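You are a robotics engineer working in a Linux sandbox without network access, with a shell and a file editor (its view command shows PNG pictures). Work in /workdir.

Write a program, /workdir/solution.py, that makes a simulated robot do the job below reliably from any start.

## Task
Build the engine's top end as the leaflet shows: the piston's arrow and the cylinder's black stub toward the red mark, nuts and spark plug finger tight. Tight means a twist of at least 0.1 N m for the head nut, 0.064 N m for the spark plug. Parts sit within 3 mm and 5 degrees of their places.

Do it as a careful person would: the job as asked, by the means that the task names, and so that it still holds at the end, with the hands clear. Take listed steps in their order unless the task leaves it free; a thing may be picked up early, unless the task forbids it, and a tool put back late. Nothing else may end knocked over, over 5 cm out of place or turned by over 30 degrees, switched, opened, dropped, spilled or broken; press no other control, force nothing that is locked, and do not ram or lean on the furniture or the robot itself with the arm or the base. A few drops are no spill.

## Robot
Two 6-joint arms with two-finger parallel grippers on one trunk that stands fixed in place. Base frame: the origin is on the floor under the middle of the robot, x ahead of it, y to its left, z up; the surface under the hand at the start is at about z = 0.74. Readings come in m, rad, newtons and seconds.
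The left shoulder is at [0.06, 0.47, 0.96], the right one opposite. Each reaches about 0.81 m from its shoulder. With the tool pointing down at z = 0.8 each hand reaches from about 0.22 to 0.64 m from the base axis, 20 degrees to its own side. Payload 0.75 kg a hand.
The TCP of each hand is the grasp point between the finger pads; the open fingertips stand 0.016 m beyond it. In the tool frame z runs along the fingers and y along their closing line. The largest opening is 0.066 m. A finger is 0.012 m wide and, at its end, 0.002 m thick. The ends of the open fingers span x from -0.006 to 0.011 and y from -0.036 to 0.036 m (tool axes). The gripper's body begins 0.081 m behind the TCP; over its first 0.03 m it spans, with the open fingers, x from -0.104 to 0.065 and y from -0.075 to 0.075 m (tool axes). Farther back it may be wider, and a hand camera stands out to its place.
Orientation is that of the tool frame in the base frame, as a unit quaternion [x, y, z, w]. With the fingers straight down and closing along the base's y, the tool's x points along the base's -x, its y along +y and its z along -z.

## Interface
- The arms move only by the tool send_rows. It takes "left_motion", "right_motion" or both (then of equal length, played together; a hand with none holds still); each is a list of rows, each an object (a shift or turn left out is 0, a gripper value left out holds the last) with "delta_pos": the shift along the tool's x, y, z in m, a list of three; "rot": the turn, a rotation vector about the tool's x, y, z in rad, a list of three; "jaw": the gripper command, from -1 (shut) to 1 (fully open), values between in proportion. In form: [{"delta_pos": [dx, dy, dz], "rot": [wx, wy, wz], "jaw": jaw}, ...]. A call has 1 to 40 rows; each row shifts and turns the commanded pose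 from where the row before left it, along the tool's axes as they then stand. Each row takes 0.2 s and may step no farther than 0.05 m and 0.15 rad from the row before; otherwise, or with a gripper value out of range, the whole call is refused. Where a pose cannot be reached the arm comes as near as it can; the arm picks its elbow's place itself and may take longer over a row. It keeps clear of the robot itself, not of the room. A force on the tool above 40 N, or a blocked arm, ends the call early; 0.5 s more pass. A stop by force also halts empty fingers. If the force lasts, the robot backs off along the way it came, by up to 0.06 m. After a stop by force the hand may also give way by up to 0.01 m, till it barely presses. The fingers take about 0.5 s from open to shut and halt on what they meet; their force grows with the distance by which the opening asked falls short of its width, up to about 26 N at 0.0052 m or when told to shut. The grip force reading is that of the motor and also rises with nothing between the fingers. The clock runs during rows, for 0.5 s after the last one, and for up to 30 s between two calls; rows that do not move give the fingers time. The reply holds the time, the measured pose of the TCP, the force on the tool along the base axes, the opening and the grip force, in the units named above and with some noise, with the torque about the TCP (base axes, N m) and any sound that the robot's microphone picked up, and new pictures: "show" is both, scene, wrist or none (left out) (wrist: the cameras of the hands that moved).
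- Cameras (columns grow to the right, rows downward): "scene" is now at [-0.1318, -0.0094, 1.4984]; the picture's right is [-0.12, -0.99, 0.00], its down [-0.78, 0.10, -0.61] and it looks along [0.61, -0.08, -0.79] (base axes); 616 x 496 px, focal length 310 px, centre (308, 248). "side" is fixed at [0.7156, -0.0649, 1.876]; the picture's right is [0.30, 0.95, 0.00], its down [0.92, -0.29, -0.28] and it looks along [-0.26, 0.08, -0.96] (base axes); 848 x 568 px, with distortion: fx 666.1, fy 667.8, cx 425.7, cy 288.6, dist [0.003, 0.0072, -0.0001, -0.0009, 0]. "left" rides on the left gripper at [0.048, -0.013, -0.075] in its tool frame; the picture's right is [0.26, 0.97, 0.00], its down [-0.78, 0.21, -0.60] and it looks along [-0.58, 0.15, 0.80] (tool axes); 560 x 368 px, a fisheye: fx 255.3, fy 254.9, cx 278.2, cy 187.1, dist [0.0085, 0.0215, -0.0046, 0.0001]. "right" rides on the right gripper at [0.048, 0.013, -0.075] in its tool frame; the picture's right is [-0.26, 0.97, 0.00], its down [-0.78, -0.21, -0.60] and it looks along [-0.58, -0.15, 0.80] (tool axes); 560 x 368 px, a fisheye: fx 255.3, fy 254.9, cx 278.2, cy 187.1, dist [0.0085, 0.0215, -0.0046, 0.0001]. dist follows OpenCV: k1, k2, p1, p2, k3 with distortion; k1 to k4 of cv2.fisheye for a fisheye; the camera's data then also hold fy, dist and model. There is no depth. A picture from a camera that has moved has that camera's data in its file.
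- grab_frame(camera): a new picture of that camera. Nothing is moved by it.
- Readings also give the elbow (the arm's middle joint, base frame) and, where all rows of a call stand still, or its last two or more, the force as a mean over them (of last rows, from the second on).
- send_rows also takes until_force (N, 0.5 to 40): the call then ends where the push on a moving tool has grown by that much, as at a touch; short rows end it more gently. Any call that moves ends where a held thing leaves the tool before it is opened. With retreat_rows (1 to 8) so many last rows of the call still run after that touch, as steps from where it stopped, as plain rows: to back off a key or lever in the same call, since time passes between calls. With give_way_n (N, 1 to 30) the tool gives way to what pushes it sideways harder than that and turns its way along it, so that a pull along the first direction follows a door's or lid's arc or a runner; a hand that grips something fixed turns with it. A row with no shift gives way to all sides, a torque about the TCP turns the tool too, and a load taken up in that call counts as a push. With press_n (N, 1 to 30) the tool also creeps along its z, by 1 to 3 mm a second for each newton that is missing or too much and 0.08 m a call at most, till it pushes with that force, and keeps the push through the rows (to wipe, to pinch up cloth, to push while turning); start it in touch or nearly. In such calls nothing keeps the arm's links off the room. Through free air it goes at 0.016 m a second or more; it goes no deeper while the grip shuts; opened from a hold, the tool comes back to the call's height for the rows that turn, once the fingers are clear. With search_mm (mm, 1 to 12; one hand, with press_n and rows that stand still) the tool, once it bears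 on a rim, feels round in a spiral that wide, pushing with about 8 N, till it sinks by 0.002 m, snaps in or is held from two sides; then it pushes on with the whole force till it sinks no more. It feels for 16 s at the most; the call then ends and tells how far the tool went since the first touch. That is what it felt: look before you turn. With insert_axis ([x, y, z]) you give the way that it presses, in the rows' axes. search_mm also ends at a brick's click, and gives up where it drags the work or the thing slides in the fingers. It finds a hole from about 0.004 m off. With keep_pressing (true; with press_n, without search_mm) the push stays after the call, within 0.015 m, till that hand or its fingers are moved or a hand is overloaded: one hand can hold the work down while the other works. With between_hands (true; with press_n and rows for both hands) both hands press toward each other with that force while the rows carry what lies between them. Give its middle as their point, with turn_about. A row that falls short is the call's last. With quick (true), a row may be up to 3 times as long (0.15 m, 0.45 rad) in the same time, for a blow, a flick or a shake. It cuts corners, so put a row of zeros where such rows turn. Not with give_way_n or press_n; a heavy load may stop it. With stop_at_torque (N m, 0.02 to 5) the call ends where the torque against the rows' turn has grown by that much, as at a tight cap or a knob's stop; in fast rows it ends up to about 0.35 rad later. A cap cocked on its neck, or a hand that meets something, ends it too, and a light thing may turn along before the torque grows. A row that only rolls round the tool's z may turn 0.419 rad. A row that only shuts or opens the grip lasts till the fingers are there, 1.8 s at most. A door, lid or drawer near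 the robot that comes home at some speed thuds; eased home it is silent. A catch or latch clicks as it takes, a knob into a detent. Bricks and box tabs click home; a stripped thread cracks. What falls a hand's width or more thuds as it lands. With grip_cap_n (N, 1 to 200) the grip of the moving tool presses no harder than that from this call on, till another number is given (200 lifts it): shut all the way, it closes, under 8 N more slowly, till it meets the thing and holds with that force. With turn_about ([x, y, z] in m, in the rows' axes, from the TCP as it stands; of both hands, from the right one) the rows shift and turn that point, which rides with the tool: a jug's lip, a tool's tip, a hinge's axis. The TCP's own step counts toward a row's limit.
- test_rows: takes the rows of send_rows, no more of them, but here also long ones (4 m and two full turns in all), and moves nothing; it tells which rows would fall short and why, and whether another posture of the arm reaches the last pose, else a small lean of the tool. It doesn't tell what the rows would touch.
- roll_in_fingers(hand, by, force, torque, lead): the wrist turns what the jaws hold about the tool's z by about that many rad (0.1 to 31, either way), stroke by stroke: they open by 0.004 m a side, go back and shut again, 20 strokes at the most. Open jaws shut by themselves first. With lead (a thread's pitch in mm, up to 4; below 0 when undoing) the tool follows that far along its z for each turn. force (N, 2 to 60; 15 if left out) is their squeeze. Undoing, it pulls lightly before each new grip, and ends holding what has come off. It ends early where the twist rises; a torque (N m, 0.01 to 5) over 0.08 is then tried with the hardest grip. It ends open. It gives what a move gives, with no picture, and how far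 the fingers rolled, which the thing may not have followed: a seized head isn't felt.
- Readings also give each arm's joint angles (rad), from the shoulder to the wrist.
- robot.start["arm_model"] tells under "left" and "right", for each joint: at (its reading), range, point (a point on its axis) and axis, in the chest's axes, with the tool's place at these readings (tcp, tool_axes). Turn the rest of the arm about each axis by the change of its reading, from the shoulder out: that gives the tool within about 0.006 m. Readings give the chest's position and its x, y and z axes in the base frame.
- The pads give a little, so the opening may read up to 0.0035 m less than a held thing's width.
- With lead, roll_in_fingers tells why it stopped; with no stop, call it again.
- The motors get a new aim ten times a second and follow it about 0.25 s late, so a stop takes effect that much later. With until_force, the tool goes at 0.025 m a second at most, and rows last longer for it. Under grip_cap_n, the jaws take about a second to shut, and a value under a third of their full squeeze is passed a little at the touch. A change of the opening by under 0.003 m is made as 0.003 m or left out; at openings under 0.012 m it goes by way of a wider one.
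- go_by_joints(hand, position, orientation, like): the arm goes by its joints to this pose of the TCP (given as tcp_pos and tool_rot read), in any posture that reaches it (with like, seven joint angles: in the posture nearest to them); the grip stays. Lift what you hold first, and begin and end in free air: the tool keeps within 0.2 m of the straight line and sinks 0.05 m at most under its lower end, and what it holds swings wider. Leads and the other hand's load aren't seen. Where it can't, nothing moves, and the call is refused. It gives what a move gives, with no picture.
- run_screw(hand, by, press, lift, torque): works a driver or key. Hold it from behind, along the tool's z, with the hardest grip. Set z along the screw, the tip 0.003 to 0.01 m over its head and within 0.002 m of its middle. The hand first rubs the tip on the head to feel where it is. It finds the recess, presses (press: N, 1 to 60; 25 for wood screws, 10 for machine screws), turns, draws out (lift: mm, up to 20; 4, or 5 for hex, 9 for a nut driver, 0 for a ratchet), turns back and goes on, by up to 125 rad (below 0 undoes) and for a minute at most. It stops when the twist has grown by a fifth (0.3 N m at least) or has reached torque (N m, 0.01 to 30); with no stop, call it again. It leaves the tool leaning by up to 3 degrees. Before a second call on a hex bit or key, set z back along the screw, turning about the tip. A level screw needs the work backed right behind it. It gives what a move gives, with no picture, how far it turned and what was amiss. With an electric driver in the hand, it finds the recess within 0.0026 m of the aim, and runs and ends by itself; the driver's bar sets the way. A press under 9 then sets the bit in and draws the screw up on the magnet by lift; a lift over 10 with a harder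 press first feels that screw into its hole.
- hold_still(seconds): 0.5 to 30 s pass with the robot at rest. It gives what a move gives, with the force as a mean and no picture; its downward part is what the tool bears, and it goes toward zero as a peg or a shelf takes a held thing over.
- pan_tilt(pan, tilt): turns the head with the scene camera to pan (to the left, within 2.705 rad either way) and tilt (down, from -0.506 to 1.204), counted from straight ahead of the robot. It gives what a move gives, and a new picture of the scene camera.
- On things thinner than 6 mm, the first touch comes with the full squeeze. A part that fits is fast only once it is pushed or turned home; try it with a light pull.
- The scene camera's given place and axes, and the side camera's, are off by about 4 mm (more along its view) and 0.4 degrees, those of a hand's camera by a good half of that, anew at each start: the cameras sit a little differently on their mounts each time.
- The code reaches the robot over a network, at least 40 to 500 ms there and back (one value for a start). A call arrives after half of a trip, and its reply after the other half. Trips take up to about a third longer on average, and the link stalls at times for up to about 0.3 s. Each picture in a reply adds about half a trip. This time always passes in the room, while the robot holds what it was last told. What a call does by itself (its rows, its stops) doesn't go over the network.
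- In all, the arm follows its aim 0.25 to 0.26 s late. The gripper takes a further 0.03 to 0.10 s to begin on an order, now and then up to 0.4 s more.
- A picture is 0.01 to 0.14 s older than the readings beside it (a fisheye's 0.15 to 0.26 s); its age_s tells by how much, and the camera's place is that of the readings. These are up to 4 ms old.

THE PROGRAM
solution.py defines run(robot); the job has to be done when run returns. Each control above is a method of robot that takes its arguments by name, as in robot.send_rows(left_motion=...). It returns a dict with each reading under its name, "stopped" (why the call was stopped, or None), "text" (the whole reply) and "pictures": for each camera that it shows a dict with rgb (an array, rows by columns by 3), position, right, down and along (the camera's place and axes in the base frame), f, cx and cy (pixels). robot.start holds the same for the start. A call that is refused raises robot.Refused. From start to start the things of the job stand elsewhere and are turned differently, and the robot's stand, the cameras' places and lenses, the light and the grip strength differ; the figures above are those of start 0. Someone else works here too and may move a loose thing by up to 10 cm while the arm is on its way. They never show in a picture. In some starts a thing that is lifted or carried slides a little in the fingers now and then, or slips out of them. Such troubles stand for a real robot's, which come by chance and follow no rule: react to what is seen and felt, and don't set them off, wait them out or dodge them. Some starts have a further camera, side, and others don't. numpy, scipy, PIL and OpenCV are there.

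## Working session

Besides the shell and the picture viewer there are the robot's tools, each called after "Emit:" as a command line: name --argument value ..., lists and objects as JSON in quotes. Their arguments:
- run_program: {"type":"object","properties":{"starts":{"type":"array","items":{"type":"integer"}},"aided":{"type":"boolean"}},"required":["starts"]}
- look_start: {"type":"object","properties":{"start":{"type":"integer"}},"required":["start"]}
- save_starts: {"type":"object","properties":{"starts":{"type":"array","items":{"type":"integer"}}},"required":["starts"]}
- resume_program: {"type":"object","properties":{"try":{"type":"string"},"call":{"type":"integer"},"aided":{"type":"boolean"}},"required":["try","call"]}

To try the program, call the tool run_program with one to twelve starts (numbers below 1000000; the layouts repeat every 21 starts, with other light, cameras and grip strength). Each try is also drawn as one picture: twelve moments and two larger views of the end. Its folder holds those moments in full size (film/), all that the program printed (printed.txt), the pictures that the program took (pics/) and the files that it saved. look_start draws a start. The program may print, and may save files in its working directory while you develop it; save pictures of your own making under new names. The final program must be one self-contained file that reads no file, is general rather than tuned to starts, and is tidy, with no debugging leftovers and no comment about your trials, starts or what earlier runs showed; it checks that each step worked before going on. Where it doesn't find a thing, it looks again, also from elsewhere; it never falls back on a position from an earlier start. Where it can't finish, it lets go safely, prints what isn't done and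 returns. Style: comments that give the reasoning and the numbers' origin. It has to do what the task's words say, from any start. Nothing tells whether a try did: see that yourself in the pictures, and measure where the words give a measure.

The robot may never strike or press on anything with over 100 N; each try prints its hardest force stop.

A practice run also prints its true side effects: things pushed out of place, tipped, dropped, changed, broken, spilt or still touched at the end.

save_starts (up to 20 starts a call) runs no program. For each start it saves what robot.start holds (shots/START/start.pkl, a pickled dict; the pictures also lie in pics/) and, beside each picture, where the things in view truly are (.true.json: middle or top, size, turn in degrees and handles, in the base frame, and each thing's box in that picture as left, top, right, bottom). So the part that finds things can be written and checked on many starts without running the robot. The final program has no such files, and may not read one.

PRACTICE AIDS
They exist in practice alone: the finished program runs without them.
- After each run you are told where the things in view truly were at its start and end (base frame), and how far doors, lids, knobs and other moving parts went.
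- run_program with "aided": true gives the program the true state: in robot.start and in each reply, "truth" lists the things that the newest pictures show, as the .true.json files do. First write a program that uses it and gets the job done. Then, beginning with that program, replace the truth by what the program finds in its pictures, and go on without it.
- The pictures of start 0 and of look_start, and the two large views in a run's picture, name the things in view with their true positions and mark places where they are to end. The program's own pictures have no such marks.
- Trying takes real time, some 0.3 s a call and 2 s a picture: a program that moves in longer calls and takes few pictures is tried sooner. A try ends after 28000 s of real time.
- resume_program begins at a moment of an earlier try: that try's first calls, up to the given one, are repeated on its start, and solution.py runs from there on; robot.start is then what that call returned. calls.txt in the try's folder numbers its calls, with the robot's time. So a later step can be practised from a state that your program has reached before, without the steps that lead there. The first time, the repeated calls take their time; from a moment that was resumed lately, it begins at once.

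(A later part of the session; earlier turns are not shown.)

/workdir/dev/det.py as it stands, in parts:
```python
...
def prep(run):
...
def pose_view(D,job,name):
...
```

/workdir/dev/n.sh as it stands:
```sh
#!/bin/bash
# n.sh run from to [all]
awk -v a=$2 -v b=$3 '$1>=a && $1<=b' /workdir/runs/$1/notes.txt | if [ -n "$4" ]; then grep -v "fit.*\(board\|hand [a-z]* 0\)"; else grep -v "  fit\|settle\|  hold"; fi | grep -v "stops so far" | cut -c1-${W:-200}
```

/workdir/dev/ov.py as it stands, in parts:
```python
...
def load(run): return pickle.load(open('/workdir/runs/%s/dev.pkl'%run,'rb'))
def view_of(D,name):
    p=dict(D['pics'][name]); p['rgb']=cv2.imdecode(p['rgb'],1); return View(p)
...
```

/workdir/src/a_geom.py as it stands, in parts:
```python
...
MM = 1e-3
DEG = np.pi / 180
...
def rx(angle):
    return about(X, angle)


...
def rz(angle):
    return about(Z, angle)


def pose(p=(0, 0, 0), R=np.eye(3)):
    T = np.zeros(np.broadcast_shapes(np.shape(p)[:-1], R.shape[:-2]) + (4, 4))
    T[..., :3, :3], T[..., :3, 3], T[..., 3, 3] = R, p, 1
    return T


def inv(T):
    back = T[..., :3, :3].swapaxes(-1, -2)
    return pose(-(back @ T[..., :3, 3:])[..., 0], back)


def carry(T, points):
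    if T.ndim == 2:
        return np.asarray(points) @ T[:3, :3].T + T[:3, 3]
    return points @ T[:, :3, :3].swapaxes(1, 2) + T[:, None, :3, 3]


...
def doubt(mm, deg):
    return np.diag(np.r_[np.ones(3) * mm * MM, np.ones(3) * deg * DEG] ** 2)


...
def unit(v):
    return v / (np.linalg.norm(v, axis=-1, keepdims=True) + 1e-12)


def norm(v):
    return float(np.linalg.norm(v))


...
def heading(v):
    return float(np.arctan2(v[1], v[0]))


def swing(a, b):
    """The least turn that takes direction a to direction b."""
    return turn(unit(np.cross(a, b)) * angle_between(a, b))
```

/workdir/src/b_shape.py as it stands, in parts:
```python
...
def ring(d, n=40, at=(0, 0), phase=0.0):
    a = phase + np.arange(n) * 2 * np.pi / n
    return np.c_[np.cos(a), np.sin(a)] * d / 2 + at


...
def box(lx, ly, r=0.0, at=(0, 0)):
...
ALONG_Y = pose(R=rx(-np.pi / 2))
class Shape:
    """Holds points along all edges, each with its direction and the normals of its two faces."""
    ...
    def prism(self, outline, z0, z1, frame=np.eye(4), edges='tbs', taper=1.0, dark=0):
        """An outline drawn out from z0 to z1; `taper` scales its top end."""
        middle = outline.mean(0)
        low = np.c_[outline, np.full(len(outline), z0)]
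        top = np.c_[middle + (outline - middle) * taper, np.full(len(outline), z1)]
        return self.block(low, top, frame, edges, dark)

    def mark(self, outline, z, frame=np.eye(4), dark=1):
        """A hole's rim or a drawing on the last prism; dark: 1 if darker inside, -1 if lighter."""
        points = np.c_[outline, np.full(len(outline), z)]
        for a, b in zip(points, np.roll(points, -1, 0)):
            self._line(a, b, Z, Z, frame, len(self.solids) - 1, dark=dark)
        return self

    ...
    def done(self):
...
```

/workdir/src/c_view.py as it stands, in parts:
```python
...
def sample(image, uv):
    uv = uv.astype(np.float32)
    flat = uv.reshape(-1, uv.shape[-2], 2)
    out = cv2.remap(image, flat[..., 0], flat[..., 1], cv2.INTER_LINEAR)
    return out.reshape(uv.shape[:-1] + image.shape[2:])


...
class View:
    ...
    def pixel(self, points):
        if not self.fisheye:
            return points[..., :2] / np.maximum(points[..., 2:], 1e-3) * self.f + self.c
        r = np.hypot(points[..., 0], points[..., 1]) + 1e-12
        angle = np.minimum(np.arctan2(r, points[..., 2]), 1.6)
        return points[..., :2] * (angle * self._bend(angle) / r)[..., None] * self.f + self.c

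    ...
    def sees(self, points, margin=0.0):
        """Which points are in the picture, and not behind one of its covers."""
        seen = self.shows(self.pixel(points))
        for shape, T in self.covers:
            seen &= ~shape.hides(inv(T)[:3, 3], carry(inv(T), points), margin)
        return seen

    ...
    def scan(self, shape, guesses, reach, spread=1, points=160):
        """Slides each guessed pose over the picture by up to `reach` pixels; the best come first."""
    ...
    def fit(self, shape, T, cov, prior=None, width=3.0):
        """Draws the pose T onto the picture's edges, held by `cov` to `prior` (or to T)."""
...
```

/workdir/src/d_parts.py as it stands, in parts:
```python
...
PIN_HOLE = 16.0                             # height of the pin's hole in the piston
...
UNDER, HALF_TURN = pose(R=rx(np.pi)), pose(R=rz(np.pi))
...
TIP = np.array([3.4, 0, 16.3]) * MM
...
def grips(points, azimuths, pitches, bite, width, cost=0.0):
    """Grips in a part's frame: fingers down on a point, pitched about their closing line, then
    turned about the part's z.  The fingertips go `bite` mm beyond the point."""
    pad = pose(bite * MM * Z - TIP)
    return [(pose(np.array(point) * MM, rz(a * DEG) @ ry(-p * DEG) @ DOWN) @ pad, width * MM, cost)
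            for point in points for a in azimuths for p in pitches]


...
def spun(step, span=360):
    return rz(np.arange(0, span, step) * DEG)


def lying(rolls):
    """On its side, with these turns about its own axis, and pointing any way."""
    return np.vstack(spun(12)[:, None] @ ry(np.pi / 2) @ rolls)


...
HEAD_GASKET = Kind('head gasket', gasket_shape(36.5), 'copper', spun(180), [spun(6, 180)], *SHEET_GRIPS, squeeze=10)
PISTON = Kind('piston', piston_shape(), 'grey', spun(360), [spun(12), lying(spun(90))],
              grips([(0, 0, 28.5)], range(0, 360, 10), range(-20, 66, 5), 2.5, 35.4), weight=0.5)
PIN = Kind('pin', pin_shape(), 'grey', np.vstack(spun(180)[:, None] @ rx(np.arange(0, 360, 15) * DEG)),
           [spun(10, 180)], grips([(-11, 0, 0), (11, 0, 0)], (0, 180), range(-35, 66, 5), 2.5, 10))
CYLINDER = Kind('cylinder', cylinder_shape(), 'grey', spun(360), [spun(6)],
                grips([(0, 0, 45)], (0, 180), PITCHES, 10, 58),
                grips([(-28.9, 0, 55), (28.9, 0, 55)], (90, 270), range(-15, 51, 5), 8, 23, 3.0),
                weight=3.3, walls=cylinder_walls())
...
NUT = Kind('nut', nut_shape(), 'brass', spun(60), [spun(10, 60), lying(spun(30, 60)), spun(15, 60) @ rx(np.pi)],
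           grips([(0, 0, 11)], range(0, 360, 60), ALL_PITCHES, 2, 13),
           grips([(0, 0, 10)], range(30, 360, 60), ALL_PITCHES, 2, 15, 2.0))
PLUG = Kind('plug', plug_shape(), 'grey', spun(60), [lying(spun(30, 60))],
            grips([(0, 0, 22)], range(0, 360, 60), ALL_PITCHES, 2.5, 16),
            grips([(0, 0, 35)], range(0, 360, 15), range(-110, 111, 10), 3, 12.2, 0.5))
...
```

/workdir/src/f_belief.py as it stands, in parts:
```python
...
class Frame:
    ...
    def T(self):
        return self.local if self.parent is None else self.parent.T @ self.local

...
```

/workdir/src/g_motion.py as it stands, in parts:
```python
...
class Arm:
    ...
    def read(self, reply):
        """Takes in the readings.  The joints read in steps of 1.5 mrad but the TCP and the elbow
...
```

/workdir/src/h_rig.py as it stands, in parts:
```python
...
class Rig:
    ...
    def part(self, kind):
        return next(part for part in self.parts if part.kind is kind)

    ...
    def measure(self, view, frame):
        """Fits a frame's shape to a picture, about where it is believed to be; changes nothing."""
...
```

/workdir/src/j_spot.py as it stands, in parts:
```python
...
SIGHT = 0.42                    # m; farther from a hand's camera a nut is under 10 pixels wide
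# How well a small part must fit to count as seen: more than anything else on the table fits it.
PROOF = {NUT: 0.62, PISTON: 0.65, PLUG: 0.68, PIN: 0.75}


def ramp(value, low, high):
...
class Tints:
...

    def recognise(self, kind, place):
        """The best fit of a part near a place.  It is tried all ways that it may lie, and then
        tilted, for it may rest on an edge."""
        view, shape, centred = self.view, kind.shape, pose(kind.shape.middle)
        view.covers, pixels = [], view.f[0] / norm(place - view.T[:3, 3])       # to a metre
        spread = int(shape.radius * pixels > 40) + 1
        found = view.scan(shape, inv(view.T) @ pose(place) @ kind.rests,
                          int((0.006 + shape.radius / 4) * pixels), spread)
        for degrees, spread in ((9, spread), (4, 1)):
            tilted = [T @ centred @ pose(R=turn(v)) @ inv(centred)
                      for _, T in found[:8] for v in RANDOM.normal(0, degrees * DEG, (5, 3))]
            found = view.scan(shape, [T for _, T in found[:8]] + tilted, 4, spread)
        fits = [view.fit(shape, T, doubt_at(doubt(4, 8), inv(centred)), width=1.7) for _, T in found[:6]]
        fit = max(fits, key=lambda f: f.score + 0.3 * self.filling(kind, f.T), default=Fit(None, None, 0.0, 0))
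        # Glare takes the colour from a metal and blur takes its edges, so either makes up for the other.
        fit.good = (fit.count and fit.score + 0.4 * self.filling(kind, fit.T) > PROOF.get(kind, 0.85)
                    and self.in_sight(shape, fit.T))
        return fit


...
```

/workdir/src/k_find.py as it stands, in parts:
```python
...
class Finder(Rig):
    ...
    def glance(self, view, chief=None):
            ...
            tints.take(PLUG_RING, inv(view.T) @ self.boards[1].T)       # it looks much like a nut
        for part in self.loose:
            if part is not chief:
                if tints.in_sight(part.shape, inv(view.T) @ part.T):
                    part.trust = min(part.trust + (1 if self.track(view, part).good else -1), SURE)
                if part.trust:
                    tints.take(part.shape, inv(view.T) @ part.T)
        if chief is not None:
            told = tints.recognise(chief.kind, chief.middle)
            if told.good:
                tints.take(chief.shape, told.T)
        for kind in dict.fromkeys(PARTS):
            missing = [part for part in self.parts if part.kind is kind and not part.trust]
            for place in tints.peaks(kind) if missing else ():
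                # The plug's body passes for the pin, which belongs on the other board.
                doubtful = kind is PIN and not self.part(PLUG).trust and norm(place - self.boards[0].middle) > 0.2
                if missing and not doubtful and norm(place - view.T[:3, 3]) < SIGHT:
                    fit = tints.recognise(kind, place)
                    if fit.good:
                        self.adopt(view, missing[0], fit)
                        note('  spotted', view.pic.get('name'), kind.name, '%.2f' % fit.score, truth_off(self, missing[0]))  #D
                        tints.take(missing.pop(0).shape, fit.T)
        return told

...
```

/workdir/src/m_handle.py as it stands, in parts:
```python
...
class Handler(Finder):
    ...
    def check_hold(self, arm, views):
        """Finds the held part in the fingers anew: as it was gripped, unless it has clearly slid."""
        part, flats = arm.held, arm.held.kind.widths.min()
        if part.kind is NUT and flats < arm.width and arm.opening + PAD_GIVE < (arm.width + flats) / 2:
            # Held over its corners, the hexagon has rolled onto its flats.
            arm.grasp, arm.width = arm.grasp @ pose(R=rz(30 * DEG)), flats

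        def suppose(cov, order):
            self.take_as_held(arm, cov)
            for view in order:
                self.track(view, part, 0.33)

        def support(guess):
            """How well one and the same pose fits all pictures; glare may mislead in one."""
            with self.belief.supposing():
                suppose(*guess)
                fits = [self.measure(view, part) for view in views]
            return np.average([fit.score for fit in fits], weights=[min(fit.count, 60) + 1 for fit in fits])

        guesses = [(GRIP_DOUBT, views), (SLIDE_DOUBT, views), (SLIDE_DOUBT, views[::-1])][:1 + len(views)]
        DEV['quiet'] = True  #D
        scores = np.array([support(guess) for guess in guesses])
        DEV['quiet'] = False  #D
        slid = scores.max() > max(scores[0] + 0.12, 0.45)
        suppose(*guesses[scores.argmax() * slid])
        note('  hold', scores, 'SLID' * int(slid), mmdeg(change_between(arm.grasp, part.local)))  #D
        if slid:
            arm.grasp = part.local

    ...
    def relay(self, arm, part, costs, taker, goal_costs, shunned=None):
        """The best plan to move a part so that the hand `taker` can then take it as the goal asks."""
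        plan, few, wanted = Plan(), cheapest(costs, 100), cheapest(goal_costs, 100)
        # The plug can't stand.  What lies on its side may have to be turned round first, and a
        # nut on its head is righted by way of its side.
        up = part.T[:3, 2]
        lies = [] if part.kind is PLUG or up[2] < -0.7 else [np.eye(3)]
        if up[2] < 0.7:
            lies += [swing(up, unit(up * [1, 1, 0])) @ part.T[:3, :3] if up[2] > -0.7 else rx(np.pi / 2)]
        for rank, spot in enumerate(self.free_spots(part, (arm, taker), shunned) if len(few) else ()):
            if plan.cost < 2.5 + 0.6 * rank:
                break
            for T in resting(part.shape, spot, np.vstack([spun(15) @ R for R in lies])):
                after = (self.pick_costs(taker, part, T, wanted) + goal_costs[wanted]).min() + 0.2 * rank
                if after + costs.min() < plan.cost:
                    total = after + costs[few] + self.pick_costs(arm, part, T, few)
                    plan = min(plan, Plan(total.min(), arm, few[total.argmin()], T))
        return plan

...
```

View /workdir/view/a.png

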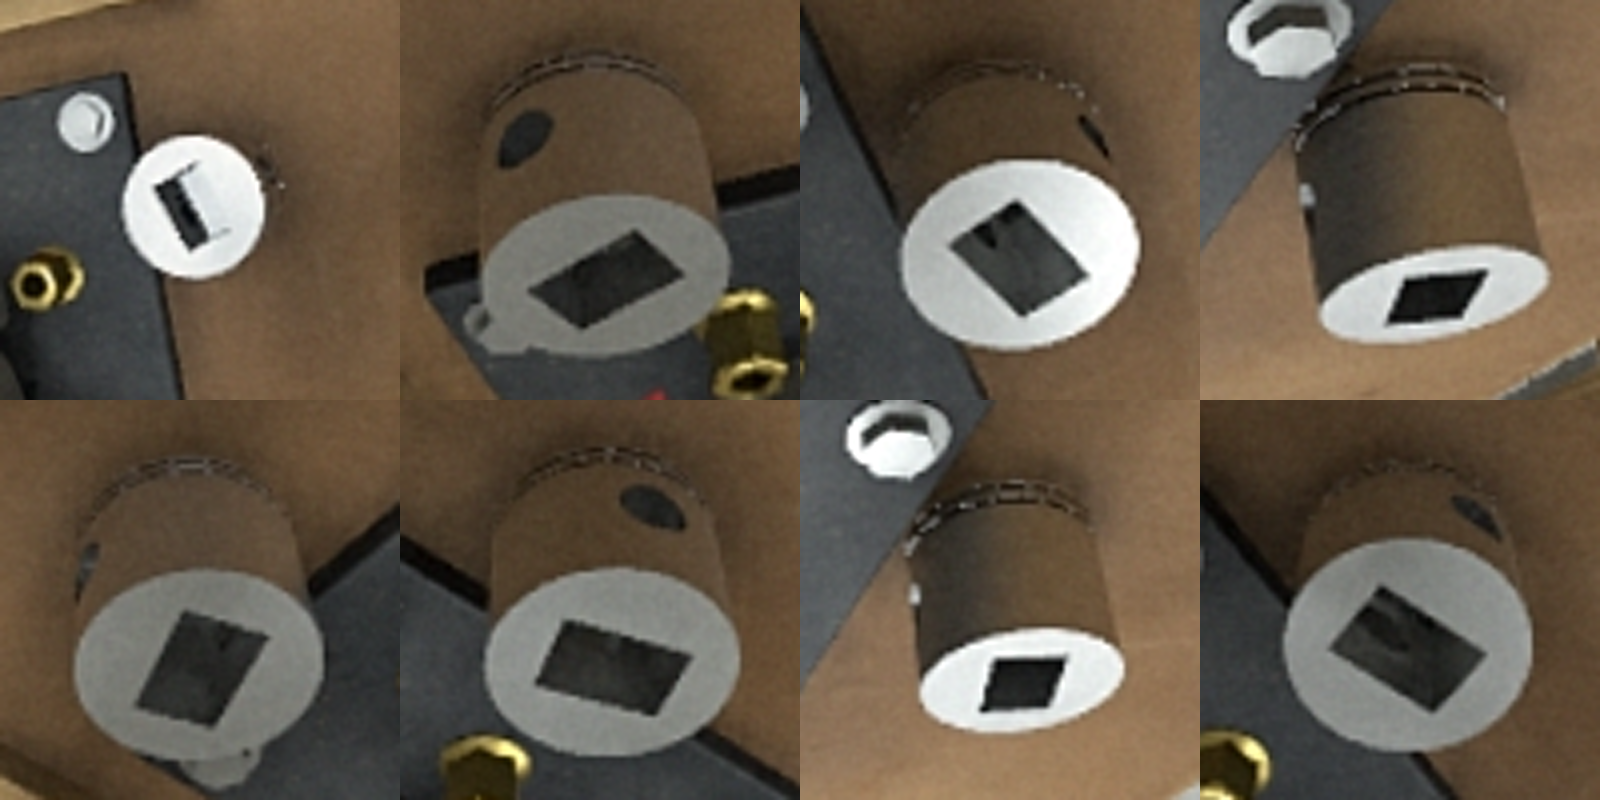

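```bash
cd /workdir; export OMP_NUM_THREADS=1; W=170 dev/n.sh 018_start55 192 212 all | grep -v "hand \|engine"; W=170 dev/n.sh 018_start60 180 200 all| grep -v "hand \|engine";  python dev/ov.py 018_start55 208 210 018_start60 197 199 -w pin -s 3.5 -r 60 -o -g 1.3
```

```text
 192  534   fit 192_left pin 0.38 n50 s1.3  [-0.7 -0.1 -0.8 -0.0 -0.5 0.4]
 192  534   fit 192_right pin 0.56 n21 s0.5  [0.0 0.0 -0.1 0.0 -0.4 -0.1]
 192  534   hold [0.452 0.43  0.417]  [-0.6 -0.1 -0.9 -0.0 -1.0 0.3]
 192  534 align [0.3 1.3 0.6 -0.6 0.9 0.4] TRUE [  1. -31. 126.] yaw 90.0/-180 tilt 91/14 est-true [-7.3 -0.9 -0. ]
 194  541   settle left 2 calls True [-0.6 -0.3 0.4 0.4 -0.1 -0.1]
 195  542   fit 195_left pin 0.57 n56 s7.0 BAD [-0.9 -3.1 -1.2 0.7 0.0 1.1]
 195  542   fit 195_right pin 0.60 n18 s1.4  [-0.2 0.1 -1.2 -0.0 -0.9 -0.2]
 195  542   hold [0.557 0.456 0.432]  [-0.2 0.1 -1.1 -0.0 -0.9 -0.2]
 195  542 align [1.0 0.7 0.1 -0.4 0.2 -0.6] TRUE [ -0. -32. 125.] yaw 90.0/179 tilt 92/15 est-true [-7.  -1.5  0.3]
 196  547   settle left 1 calls True [-0.7 0.0 -0.3 0.5 -0.1 0.0]
 197  548   fit 197_left pin 0.40 n50 s1.1  [-0.6 -0.1 -0.7 -0.0 -0.5 0.3]
 197  548   fit 197_right pin 0.67 n23 s0.8  [-0.0 0.1 -0.5 -0.0 -0.3 -0.1]
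 197  548   hold [0.494 0.477 0.487]  [-0.6 -0.0 -1.1 -0.0 -0.8 0.2]
 197  548 align [0.1 -0.0 -0.2 -0.5 0.1 0.4] TRUE [ -0. -31. 125.] yaw 91.0/-180 tilt 92/15 est-true [-7.1 -0.8 -0.2]
 198  551 enter pin (0, 0) short 4.794 [-2.2 1.3 -1.1 -0.5 -0.2 -0.0] TRUE [  1. -25. 124.] yaw 91.0/180 tilt 92/15 est-true [-6.8 -1.4  0.4]
 203  566   settle left 4 calls False [0.7 -0.3 -1.2 0.4 -0.2 0.1]
 204  567   fit 204_left pin 0.43 n50 s1.2  [-0.6 -0.1 -0.8 -0.0 -0.6 0.5]
 204  567   fit 204_right pin 0.55 n24 s0.7  [-0.1 0.0 -0.3 0.0 -0.3 -0.0]
 204  567   hold [0.494 0.471 0.473]  [-0.6 -0.0 -1.0 -0.0 -0.9 0.5]
 204  567 align [-0.7 0.2 -1.1 -0.4 0.1 0.2] TRUE [ -0. -30. 124.] yaw 90.0/180 tilt 92/15 est-true [-7.3 -1.3  0.1]
 207  578   settle left 3 calls True [-0.3 -0.0 -0.6 0.4 -0.2 -0.1]
 208  579   fit 208_left pin 0.37 n51 s1.3  [-0.5 -0.1 -1.0 -0.0 -0.6 0.4]
 208  579   fit 208_right pin 0.79 n22 s0.5  [-0.1 -0.0 -0.1 -0.0 -0.3 -0.1]
 208  579   hold [0.51  0.44  0.546]  [-0.6 -0.1 -1.0 -0.0 -0.9 0.3]
 208  579 align [0.1 0.0 -0.4 -0.4 0.2 -0.3] TRUE [ -0. -31. 125.] yaw 90.0/180 tilt 92/15 est-true [-7.  -0.9 -0.3]
 210  583   fit 210_right pin 0.00 n10 s0.0 BAD [0.0 0.0 0.0 0.0 0.0 0.0]
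 210  583   fit 210_left pin 0.56 n42 s4.0  [0.7 -1.0 -14.3 1.0 -3.1 0.7]
 210  583   hold [0.36  0.562 0.575] SLID [0.7 -0.9 -14.3 1.0 -3.1 0.7]
 210  583 enter pin (0, 0) short 1.713 [-5.3 -1.2 -13.7 0.7 -2.3 0.6] TRUE [ -0. -21. 125.] yaw 91.0/180 tilt 92/16 est-true [ -7.7  -3.2 -13.5]
 211  587 advance F 0 0 0 [4.3 0.9 -1.8 -0.5 -0.1 0.1]
 212  588 advance F 0 0 0 [4.0 1.6 -1.0 -0.4 -0.0 0.1]
 181  489   settle left 3 calls True [0.4 0.3 -0.3 0.3 0.1 0.0]
 183  491 grip pin left at[-10.  -0.  -2.] az180 p-30 width 0.0084 off [-0.5 0.3 0.1 -0.2 0.2 -0.1] [0.4 0.2 0.5 -0.2 0.5 -0.2] TRUE [-227.  -97.   27.] yaw -101.0/168 ti
 186  496   fit 186_left pin 0.79 n63 s1.6  [1.2 0.1 0.5 0.0 -0.7 0.3]
 186  496   hold [0.795 0.909]  [1.2 0.1 0.5 0.0 -0.7 0.3]
 186  496 bring pin 0.1686
 191  512   fit 191_left pin 0.51 n63 s1.4  [1.0 0.2 0.4 -0.0 -0.7 0.4]
 191  512   fit 191_right pin 0.75 n30 s1.8  [0.2 -0.1 -0.9 0.0 0.4 -0.1]
 191  512   hold [0.586 0.59  0.585]  [1.1 0.1 -0.4 -0.0 -0.4 0.3]
 192  514   fit 192_left piston 0.73 n136 s1.7  [-0.1 0.4 0.3 0.2 -0.1 0.0]
 192  514   fit 192_right piston 0.71 n125 s1.5  [0.1 0.0 -0.2 -0.1 0.3 0.1]
 192  514 hole [  0.081 -17.514 125.173] [0.0 0.2 -0.1 -0.1 -0.0 0.3]
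 196  528   settle left 4 calls False [0.1 1.0 -0.2 0.4 0.0 -0.3]
 197  529   fit 197_left pin 0.46 n61 s1.4  [1.0 0.1 -0.6 -0.0 -0.3 0.3]
 197  529   fit 197_right pin 0.73 n24 s0.8  [0.0 0.1 0.4 -0.0 -0.1 0.0]
 197  529   hold [0.512 0.451 0.493]  [0.9 0.1 -0.3 -0.0 -0.4 0.3]
 197  529 align [0.1 0.8 0.1 0.4 0.0 -0.3] TRUE [  2. -34. 125.] yaw 90.0/-0 tilt 90/15 est-true [-3.4  2.9  0.2]
 199  532   fit 199_right pin 0.00 n10 s0.0 BAD [0.0 0.0 0.0 0.0 0.0 0.0]
 199  532   fit 199_left pin 0.58 n41 s4.5  [1.4 1.5 -13.0 -1.5 -2.2 1.4]
 199  532   hold [0.34  0.341 0.616] SLID [1.4 1.3 -13.0 -1.5 -2.2 1.4]
 199  532 enter pin (0, 0) short -0.9896 [8.0 0.4 -13.1 -1.1 -1.7 0.9] TRUE [  4. -23. 125.] yaw 90.0/1 tilt 90/16 est-true [ -2.5   1.  -12.4]
 200  536 advance F 0 0 0 [-4.6 -0.3 -5.6 0.4 0.9 -0.2]
```

View /workdir/view/a.png

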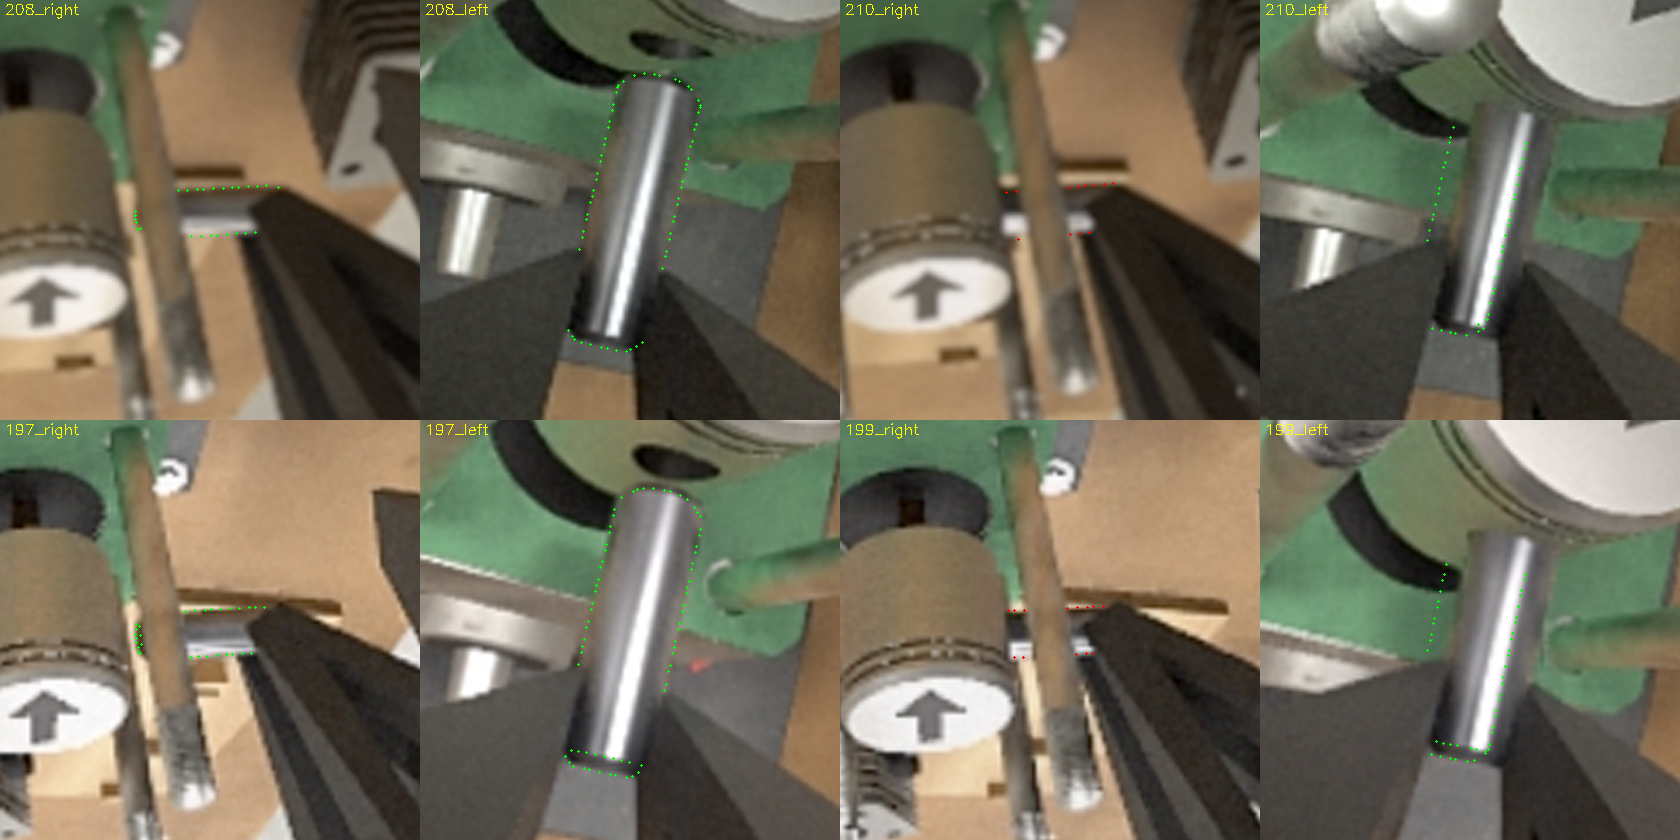

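```bash
cd /workdir; export OMP_NUM_THREADS=1; cat src/b_shape.py | sed -n 1,125p; cat > /tmp/t4.py <<'E'
exec(open('/workdir/dev/det.py').read())
D,job,truth=prep('016_start20')
def mk(a,b):
    s = Shape().prism(ring(35.4), 0, 31.6, edges='bs').mark(box(a,b),0,UNDER)
    for side in (ALONG_Y, inv(ALONG_Y)):
        s.mark(ring(10.4, 24), 17.3, pose((0, 0, PIN_HOLE)) @ side)
    return s.prism(ring(35.4), 31.6, 34, edges='tbs', taper=0.92).done()
vs=[pose_view(D,job,n) for n in ['154_right','156_right','158_right','164_right','166_right','176_right']]
sh=mk(19,13); Ts=[]
for v in vs:
    v.covers=[]
    g=[inv(v.T)@pose((0.42,-0.155,0.774),rz(a*DEG)@rx(np.pi)) for a in range(0,180,6)]
    f=max([v.fit(sh,T,doubt(4,6),width=2.3) for _,T in v.scan(sh,g,20)[:5]],key=lambda f:f.score); Ts.append(f.T); print(f.score,heading((v.T@f.T)[:3,0])/DEG)
for a in (18,18.5,19,19.5,20):
    print(a,[round(np.mean([v.fit(mk(a,b),T,doubt(2,3),width=1.3).score for v,T in zip(vs,Ts)]),3) for b in (12,12.5,13,13.5,14)])
E
python /tmp/t4.py
```

```text
# ----------------------------------------------------------------------------------------------
# Shapes: unions of convex prisms, with lines drawn on their faces.  Sizes are given in mm.
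# ----------------------------------------------------------------------------------------------

def ring(d, n=40, at=(0, 0), phase=0.0):
    a = phase + np.arange(n) * 2 * np.pi / n
    return np.c_[np.cos(a), np.sin(a)] * d / 2 + at


def hexagon(flats):
    """Corners on the x axis, so two of the flats face along y."""
    return ring(flats / np.cos(np.pi / 6), 6)


def box(lx, ly, r=0.0, at=(0, 0)):
    signs = np.array([[1, 1], [-1, 1], [-1, -1], [1, -1]])
    arcs = []
    for k, s in enumerate(signs):
        a = (k + np.linspace(0, 1, 7 if r else 1)) * np.pi / 2
        arcs.append(s * [lx / 2 - r, ly / 2 - r] + r * np.c_[np.cos(a), np.sin(a)])
    return np.vstack(arcs) + at


ALONG_X = pose(R=ry(np.pi / 2))
ALONG_Y = pose(R=rx(-np.pi / 2))


class Shape:
    """Holds points along all edges, each with its direction and the normals of its two faces."""

    def __init__(self):
        self.pieces, self.solids = [], []

    def _line(self, a, b, face_a, face_b, frame, solid, smooth=False, dark=0):
        n = max(1, round(norm(b - a) / 0.7))
        R = frame[:3, :3]
        points = (a + (b - a) * ((np.arange(n) + 0.5) / n)[:, None]) @ R.T + frame[:3, 3]
        same = np.r_[R @ (b - a) / n * MM, R @ face_a, R @ face_b, solid, smooth, dark]
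        self.pieces.append(np.c_[points * MM, np.tile(same, (n, 1))])

    def block(self, low, top, frame=np.eye(4), edges='tbs', dark=0):
        """A convex solid between two loops of corners.  `edges` names those to look for: top,
        bottom, sides, and with 'o' only where they are the solid's outline."""
        middle = np.vstack([low, top]).mean(0)

        def outward(normals, anchors):
            return unit(normals) * np.sign((normals * (anchors - middle)).sum(-1, keepdims=True))

        sides = outward(np.cross(np.roll(low, -1, 0) - low, top - low), low)
        caps = [outward(np.cross(v, np.roll(v, -1, 0)).sum(0), v[0]) for v in (top, low)]
        me = len(self.solids)
        for level, cap, letter in zip((top, low), caps, 'tb'):
            if letter in edges:
                for a, b, side in zip(level, np.roll(level, -1, 0), sides):
                    self._line(a, b, cap, side, frame, me, 'o' in edges, dark * (letter == 't'))
        if 's' in edges:
            for a, b, left, right in zip(low, top, np.roll(sides, 1, 0), sides):
                self._line(a, b, left, right, frame, me, 'o' in edges or left @ right > 0.8)
        few = slice(None, None, len(low) // 12 if len(low) > 30 else 1)
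        normals = np.vstack([sides[few], *caps]) @ frame[:3, :3].T
        anchors = carry(frame, np.vstack([low[few], top[:1], low[:1]])) * MM
        corners = carry(frame, np.vstack([low[few], top[few]])) * MM
        self.solids.append((normals, (normals * anchors).sum(1), corners))
        return self

    def prism(self, outline, z0, z1, frame=np.eye(4), edges='tbs', taper=1.0, dark=0):
        """An outline drawn out from z0 to z1; `taper` scales its top end."""
        middle = outline.mean(0)
        low = np.c_[outline, np.full(len(outline), z0)]
        top = np.c_[middle + (outline - middle) * taper, np.full(len(outline), z1)]
        return self.block(low, top, frame, edges, dark)

    def mark(self, outline, z, frame=np.eye(4), dark=1):
        """A hole's rim or a drawing on the last prism; dark: 1 if darker inside, -1 if lighter."""
        points = np.c_[outline, np.full(len(outline), z)]
        for a, b in zip(points, np.roll(points, -1, 0)):
            self._line(a, b, Z, Z, frame, len(self.solids) - 1, dark=dark)
        return self

    def ribs(self, outline, heights):
        """Lines round the last prism; they run together from above, so they count as facing down."""
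        for a, b in zip(outline, np.roll(outline, -1, 0)):
            face = 0.8 * unit(np.cross(np.r_[b - a, 0], Z)) - 0.6 * Z
            for z in heights:
                self._line(np.r_[a, z], np.r_[b, z], face, face, np.eye(4), len(self.solids) - 1)
        return self

    def done(self):
        rows = np.vstack([np.zeros((0, 15)), *self.pieces])
        self.point, self.step = rows[:, 0:3], rows[:, 3:6]
        self.face_a, self.face_b = rows[:, 6:9], rows[:, 9:12]
        self.solid, self.smooth, self.dark = rows[:, 12].astype(int), rows[:, 13] > 0, rows[:, 14]
        self.corners = np.vstack([c for _, _, c in self.solids])
        self.low, self.high = self.corners.min(0), self.corners.max(0)
        self.middle, self.radius = (self.low + self.high) / 2, norm(self.high - self.low) / 2
        return self

    def hides(self, eye, points, grow, own=None):
        """Which points lie behind or in the shape (grown by `grow`), seen from `eye`."""
        hidden = np.zeros(len(points), bool)
        rays = points - eye
        for k, (normals, offsets, _) in enumerate(self.solids):
            rate = rays @ normals.T
            rate[np.abs(rate) < 1e-12] = 1e-12
            t = (offsets + grow - normals @ eye) / rate
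            enter = np.where(rate < 0, t, 0.0).max(1)
            leave = np.where(rate > 0, t, 1.0).min(1)
            hit = (enter < leave) & (enter > 0)         # a camera isn't hidden by its own housing
            hidden |= hit if own is None else hit & (own != k)
        return hidden

    def distance(self, points, limit):
        """Distance of points from the shape, up to a limit.  It comes out too small beside the
        shape's edges, which errs to safety."""
        found = np.full(len(points), limit)
        for normals, offsets, corners in self.solids:
            from_box = np.maximum(corners.min(0) - points, points - corners.max(0)).max(1)
            near = np.flatnonzero(from_box < found)
            from_faces = (points[near] @ normals.T - offsets).max(1)
            found[near] = np.minimum(found[near], np.maximum(from_faces, from_box[near]))
        return found
0.7004925162715633 109.34390291360529
0.7792938888216557 109.56992185859778
0.734898427545008 107.91832736130587
0.7622735222933853 109.36816598767065
0.8069383878273433 109.41010493341214
0.8025332607735572 108.67631266719906
18 [np.float64(0.71), np.float64(0.74), np.float64(0.738), np.float64(0.726), np.float64(0.687)]
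18.5 [np.float64(0.728), np.float64(0.749), np.float64(0.761), np.float64(0.738), np.float64(0.701)]
19 [np.float64(0.727), np.float64(0.755), np.float64(0.762), np.float64(0.74), np.float64(0.706)]
19.5 [np.float64(0.718), np.float64(0.74), np.float64(0.745), np.float64(0.73), np.float64(0.699)]
20 [np.float64(0.691), np.float64(0.718), np.float64(0.726), np.float64(0.708), np.float64(0.669)]
```

```bash
cd /workdir; python - <<'E'
import re
def sub(f,a,b,n=1):
    s=open('src/'+f).read(); assert s.count(a)>=1,(f,a); assert n!=1 or s.count(a)==1,(f,a,s.count(a)); open('src/'+f,'w').write(s.replace(a,b))
# piston upside down
sub('d_parts.py',"    s = Shape().prism(ring(35.4), 0, 31.6, edges='bs')\n","    s = Shape().prism(ring(35.4), 0, 31.6, edges='bs').mark(box(18.8, 12.9), 0, UNDER)\n")
sub('d_parts.py',"""spun(360), [spun(12), lying(spun(90))],
              grips([(0, 0, 28.5)], range(0, 360, 10), range(-20, 66, 5), 2.5, 35.4), weight=0.5)""",
"""spun(360), [spun(12), lying(spun(45)), spun(12, 180) @ rx(np.pi)],
              grips([(0, 0, 28.5)], range(0, 360, 10), range(-20, 66, 5), 2.5, 35.4),
              grips([(0, 0, 7)], range(0, 360, 15), range(115, 236, 10), 2.5, 35.4, 3.5), weight=0.5)""")
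sub('m_handle.py',"""        # The plug can't stand.  What lies on its side may have to be turned round first, and a
        # nut on its head is righted by way of its side.
        up = part.T[:3, 2]
        lies = [] if part.kind is PLUG or up[2] < -0.7 else [np.eye(3)]
        if up[2] < 0.7:
            lies += [swing(up, unit(up * [1, 1, 0])) @ part.T[:3, :3] if up[2] > -0.7 else rx(np.pi / 2)]
""","""        # The plug can't stand.  What lies on its side may have to be turned round first, and what
        # stands on its head is righted by way of its side.
        up = part.T[:3, 2]
        lies = [] if part.kind is PLUG else [np.eye(3)]
        if up[2] < -0.7:
            lies = rx(np.pi / 2) @ spun(45, 180 if part.kind is PISTON else 45)
        elif up[2] < 0.7:
            lies += [swing(up, unit(up * [1, 1, 0])) @ part.T[:3, :3]]
""")
# slides
sub('m_handle.py',"""                fits = [self.measure(view, part) for view in views]
            return np.average([fit.score for fit in fits], weights=[min(fit.count, 60) + 1 for fit in fits])
""","""                fits = [self.measure(view, part) for view in views]
                shift = norm(carry(part.local @ inv(arm.grasp), TIP) - TIP)
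            score = np.average([fit.score for fit in fits], weights=[min(fit.count, 60) + 1 for fit in fits])
            return score * (shift < min(0.45 * arm.width, 0.01))       # any farther, and it would be out
""")
sub('m_handle.py',"""        slid = scores.max() > max(scores[0] + 0.12, 0.45)""","""        slid = scores.max() > max(scores[0] + 0.12, 0.45)""")
# lenient second look at large parts
sub('j_spot.py',"""# How well a small part must fit to count as seen: more than anything else on the table fits it.
PROOF = {NUT: 0.62, PISTON: 0.65, PLUG: 0.68, PIN: 0.75}""","""# How well a small part must fit to count as seen: more than anything else on the table fits it.
PROOF = {NUT: 0.62, PISTON: 0.65, PLUG: 0.68, PIN: 0.75}
# The same for a large part; less will do where it is expected, as it may only be seen from low down.
FIRST_PROOF, LATER_PROOF = 0.8, 0.6""")
sub('j_spot.py',"def recognise(self, kind, place):","def recognise(self, kind, place, proof):")
sub('j_spot.py',"PROOF.get(kind, 0.85)","PROOF.get(kind, proof)")
sub('k_find.py',"tints.recognise(chief.kind, chief.middle)","tints.recognise(chief.kind, chief.middle, LATER_PROOF)")
sub('k_find.py',"tints.recognise(kind, place)","tints.recognise(kind, place, FIRST_PROOF)")
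s=open('src/j_spot.py').read()
s+='''

def arrow_evidence(view, T):
    """Up to 1 if a piston at T has its arrow toward +x, and down to -1 if toward -x: the barbs
    are dark, and the crown beside the shaft is bright."""
    barbs = np.array([(x, side * y, 34) for x, y in ((3, 4), (3, 5.5), (5, 4)) for side in (-1, 1)]) * MM
    barbs, blanks = (carry(T, points) for points in (barbs, barbs * [-1, 1.3, 1]))
    seen = view.sees(barbs, 1 * MM) & view.sees(blanks, 1 * MM)
    if not seen.any() or -unit(barbs[0]) @ T[:3, 2] < 0.25:
        return 0.0
    dark, bright = (sample(view.soft, view.pixel(points[seen])).mean() + 1 for points in (barbs, blanks))
    return float(np.clip(3 * np.log(bright / dark), -1, 1) * seen.mean())


EVIDENCE = {CYLINDER: stub_evidence, PISTON: arrow_evidence}        # these two have a way to face
'''
open('src/j_spot.py','w').write(s)
E
cat > /tmp/t5.py <<'E'
exec(open('/workdir/dev/det.py').read())
import glob
for r in sorted(glob.glob('/workdir/runs/018_*')):
    D=load(r.split('/')[-1]); out=[]
    for f in D['fits']:
        if f['what']=='piston' and f['good']:
            v=view_of(D,f['pic']); v.covers=[(eval(k),T) for k,T in f['covers'] if k]
            out.append('%s%.1f/%.1f'%('h' if f['held'] else '',arrow_evidence(v,f['T']),arrow_evidence(v,f['T']@HALF_TURN)))
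    c=[o for o in out if o.lstrip('h')!='1.0/-1.0']
    print(r[-7:],len(out),' '.join(c))
E
OMP_NUM_THREADS=1 python /tmp/t5.py
```

```text
start38 34 1.0/-0.6 1.0/-0.7 h1.0/0.0 h1.0/0.0 h0.0/0.0 h1.0/0.0 h0.0/0.0 h0.0/0.0 h0.0/0.0 h0.0/0.0 h0.0/0.0 h0.0/0.0 h0.0/0.0 h0.0/0.0 h0.0/0.0 h0.0/0.0 h0.0/0.0 h0.0/0.0 h0.0/0.0 h0.0/0.0 h0.0/0.0 0.8/-0.6 0.0/0.0 0.0/0.0 0.0/0.0 0.0/0.0
start41 26 1.0/-0.6 1.0/-0.7 1.0/-0.6 0.0/0.0 0.0/0.0 h0.0/0.0 h0.0/0.0 h0.0/0.0 h0.0/0.0 h0.0/0.0 h0.0/0.0 h0.0/0.0 h0.0/0.0 h0.0/0.0 0.0/0.0 0.0/0.0 0.0/0.0 0.0/0.0 0.0/0.0 -0.2/0.6
start43 26 h0.0/0.0 h0.0/0.0 h0.0/0.0 h0.0/0.0 h0.0/0.0 h0.0/0.0 h0.0/0.0 h0.0/0.0 0.0/0.0 0.2/0.0 0.0/0.0 0.5/-0.5 0.0/0.0
start44 32 h0.0/0.0 h0.0/0.0 h0.0/0.0 h0.0/0.0 h0.0/0.0 h0.0/0.0 h0.0/0.0 h0.0/0.0 h0.0/0.0 h0.0/0.0 h0.0/0.0 h0.0/0.0 h0.0/0.0 h0.0/0.0 h0.0/0.0 h0.0/0.0 h0.0/0.0 h0.0/0.0 0.8/-0.7 0.0/0.0 0.0/0.0 0.0/0.0 0.0/0.0
start45 41 0.0/0.0 0.0/0.0 1.0/-0.5 0.0/0.0 0.0/0.0 0.0/0.0 0.0/0.0 h0.0/0.0 h0.0/0.0 h0.0/0.0 h0.0/0.0 h0.0/0.0 h0.0/0.0 h0.0/0.0 h0.0/0.0 h0.0/0.0 h0.0/0.0 h0.0/0.0 h0.0/0.0 h0.0/0.0 h0.0/0.0 h0.0/0.0 h0.0/0.0 h0.0/0.0 h0.0/0.0 h0.0/0.0 h0.0/0.0 h0.0/0.0 h0.0/0.0 h0.0/0.0 h0.0/0.0 h0.0/0.0 h0.0/0.0 h0.0/0.0 h0.0/0.0 0.0/0.0 0.0/0.0 0.0/0.0 0.0/0.0
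start49 27 0.0/0.0 0.0/0.0 h0.0/0.0 h0.0/0.0 h0.0/0.0 h0.0/0.0 h0.0/0.0 h0.0/0.0 h0.0/0.0 h0.0/0.0 h0.0/0.0 h0.0/0.0 h0.0/0.0 0.0/0.0 0.0/0.0 0.0/0.0 1.0/-0.7 0.0/0.0 1.0/-0.6
start50 23 1.0/-0.4 1.0/-0.5 0.0/0.0 h0.0/-0.9 h0.0/0.0 h0.0/0.0 h0.0/0.0 h0.0/0.0 0.0/0.0 0.0/0.0 0.0/0.0 0.0/0.0
start51 25 h0.0/0.0 h0.0/0.0 h0.0/0.0 h0.0/0.0 h0.0/0.0 0.0/0.0 0.0/0.0 0.0/0.0 0.5/-0.5 0.0/0.0
start55 25 1.0/-0.5 1.0/-0.9 h0.0/0.0 h0.0/0.0 h0.0/0.0 h0.0/0.0 h0.0/0.0 0.0/0.0 0.5/-0.5 1.0/-0.8
start56 30 1.0/-0.5 1.0/-0.6 h0.0/0.0 h0.0/0.0 h0.0/0.0 h0.0/0.0 h0.0/0.0 h0.0/0.0 h0.0/0.0 h0.0/0.0 0.0/0.0 1.0/-0.7 1.0/-0.7
start58 24 1.0/-0.4 0.8/-0.2 1.0/-0.8 1.0/-0.6 h0.0/0.0 h0.0/0.0 h0.0/0.0 h0.0/0.0 0.0/0.0 0.0/0.0 0.8/-0.5 1.0/0.0
start60 32 1.0/-0.9 0.8/-0.3 h0.0/0.0 h0.0/0.0 h0.0/0.0 h0.0/0.0 h0.0/0.0 h0.0/0.0 h0.0/0.0 0.0/0.0 0.0/0.0 0.5/-0.5 1.0/-0.9 0.5/-0.5 0.5/-0.3
```

```bash
cd /workdir; export OMP_NUM_THREADS=1; grep "fit .* piston\|pushed\|placed\|push " runs/018_start41/notes.txt | tail -12 | cut -c1-230; p=$(grep "fit .* piston" runs/018_start41/notes.txt | tail -1 | awk '{print $1}'); python dev/ov.py 018_start41 $p -w piston -s 4 -r 70 -o
```

```text
 174  432   fit 174_left piston 0.62 n50 s0.9  [0.0 0.2 0.2 -0.0 0.1 0.0]
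 174  432 placed [-0.3 -0.6 -0.4 0.1 0.6 0.2] TRUE [ -5.   3. 126.] yaw -90.0/-90 tilt 0/1 est-true [-3.8 -4.6 -0. ]
 199  495   fit 199_left piston 0.63 n36 s1.6  [0.6 0.1 0.1 0.1 0.2 -0.4]
 199  495   fit 199_right piston 0.58 n106 s1.1  [0.2 0.1 0.1 -0.3 -0.2 0.0]
 217  540 placed [1.4 -3.6 0.9 -0.1 -1.6 -2.4] TRUE [ -6. -15. 124.] yaw -121.0/177 tilt 98/75 est-true [-3.9 -4.  -1.7]
 230  576 push 0 [-0.006  1.16   0.433]
 232  580   fit 232_left piston 0.64 n26 s2.7  [0.2 0.1 -1.9 0.5 0.4 -0.0]
 232  580   fit 232_right piston 0.42 n109 s4.3  [-1.2 0.3 1.0 0.4 3.0 -0.4]
 232  580 pushed TRUE [ -5.   4. 125.] yaw -90.0/-1 tilt 90/0 est-true [-4.  -5.   0.5] TRUE [ -5.   3. 126.] yaw -91.0/-91 tilt 0/4 est-true [-3.3 -5.6 -0.9]
 383  978 placed [-0.5 0.8 0.1 0.2 -0.1 -0.1] TRUE [ -1.   4. 120.] yaw -90.0/-91 tilt 0/0 est-true [-3.2 -0.8  0.7]
 420 1075 placed [-0.3 1.0 0.9 -0.2 0.2 -0.1] TRUE [ -4.   2. 148.] yaw -90.0/89 tilt 0/0 est-true [-2.8 -4.5  1.1]
 459 1181 placed [0.4 0.5 0.4 1.0 0.0 0.0] TRUE [ -6.   3. 160.] yaw 89.0/89 tilt 0/1 est-true [-3.2 -5.8  0. ]
```

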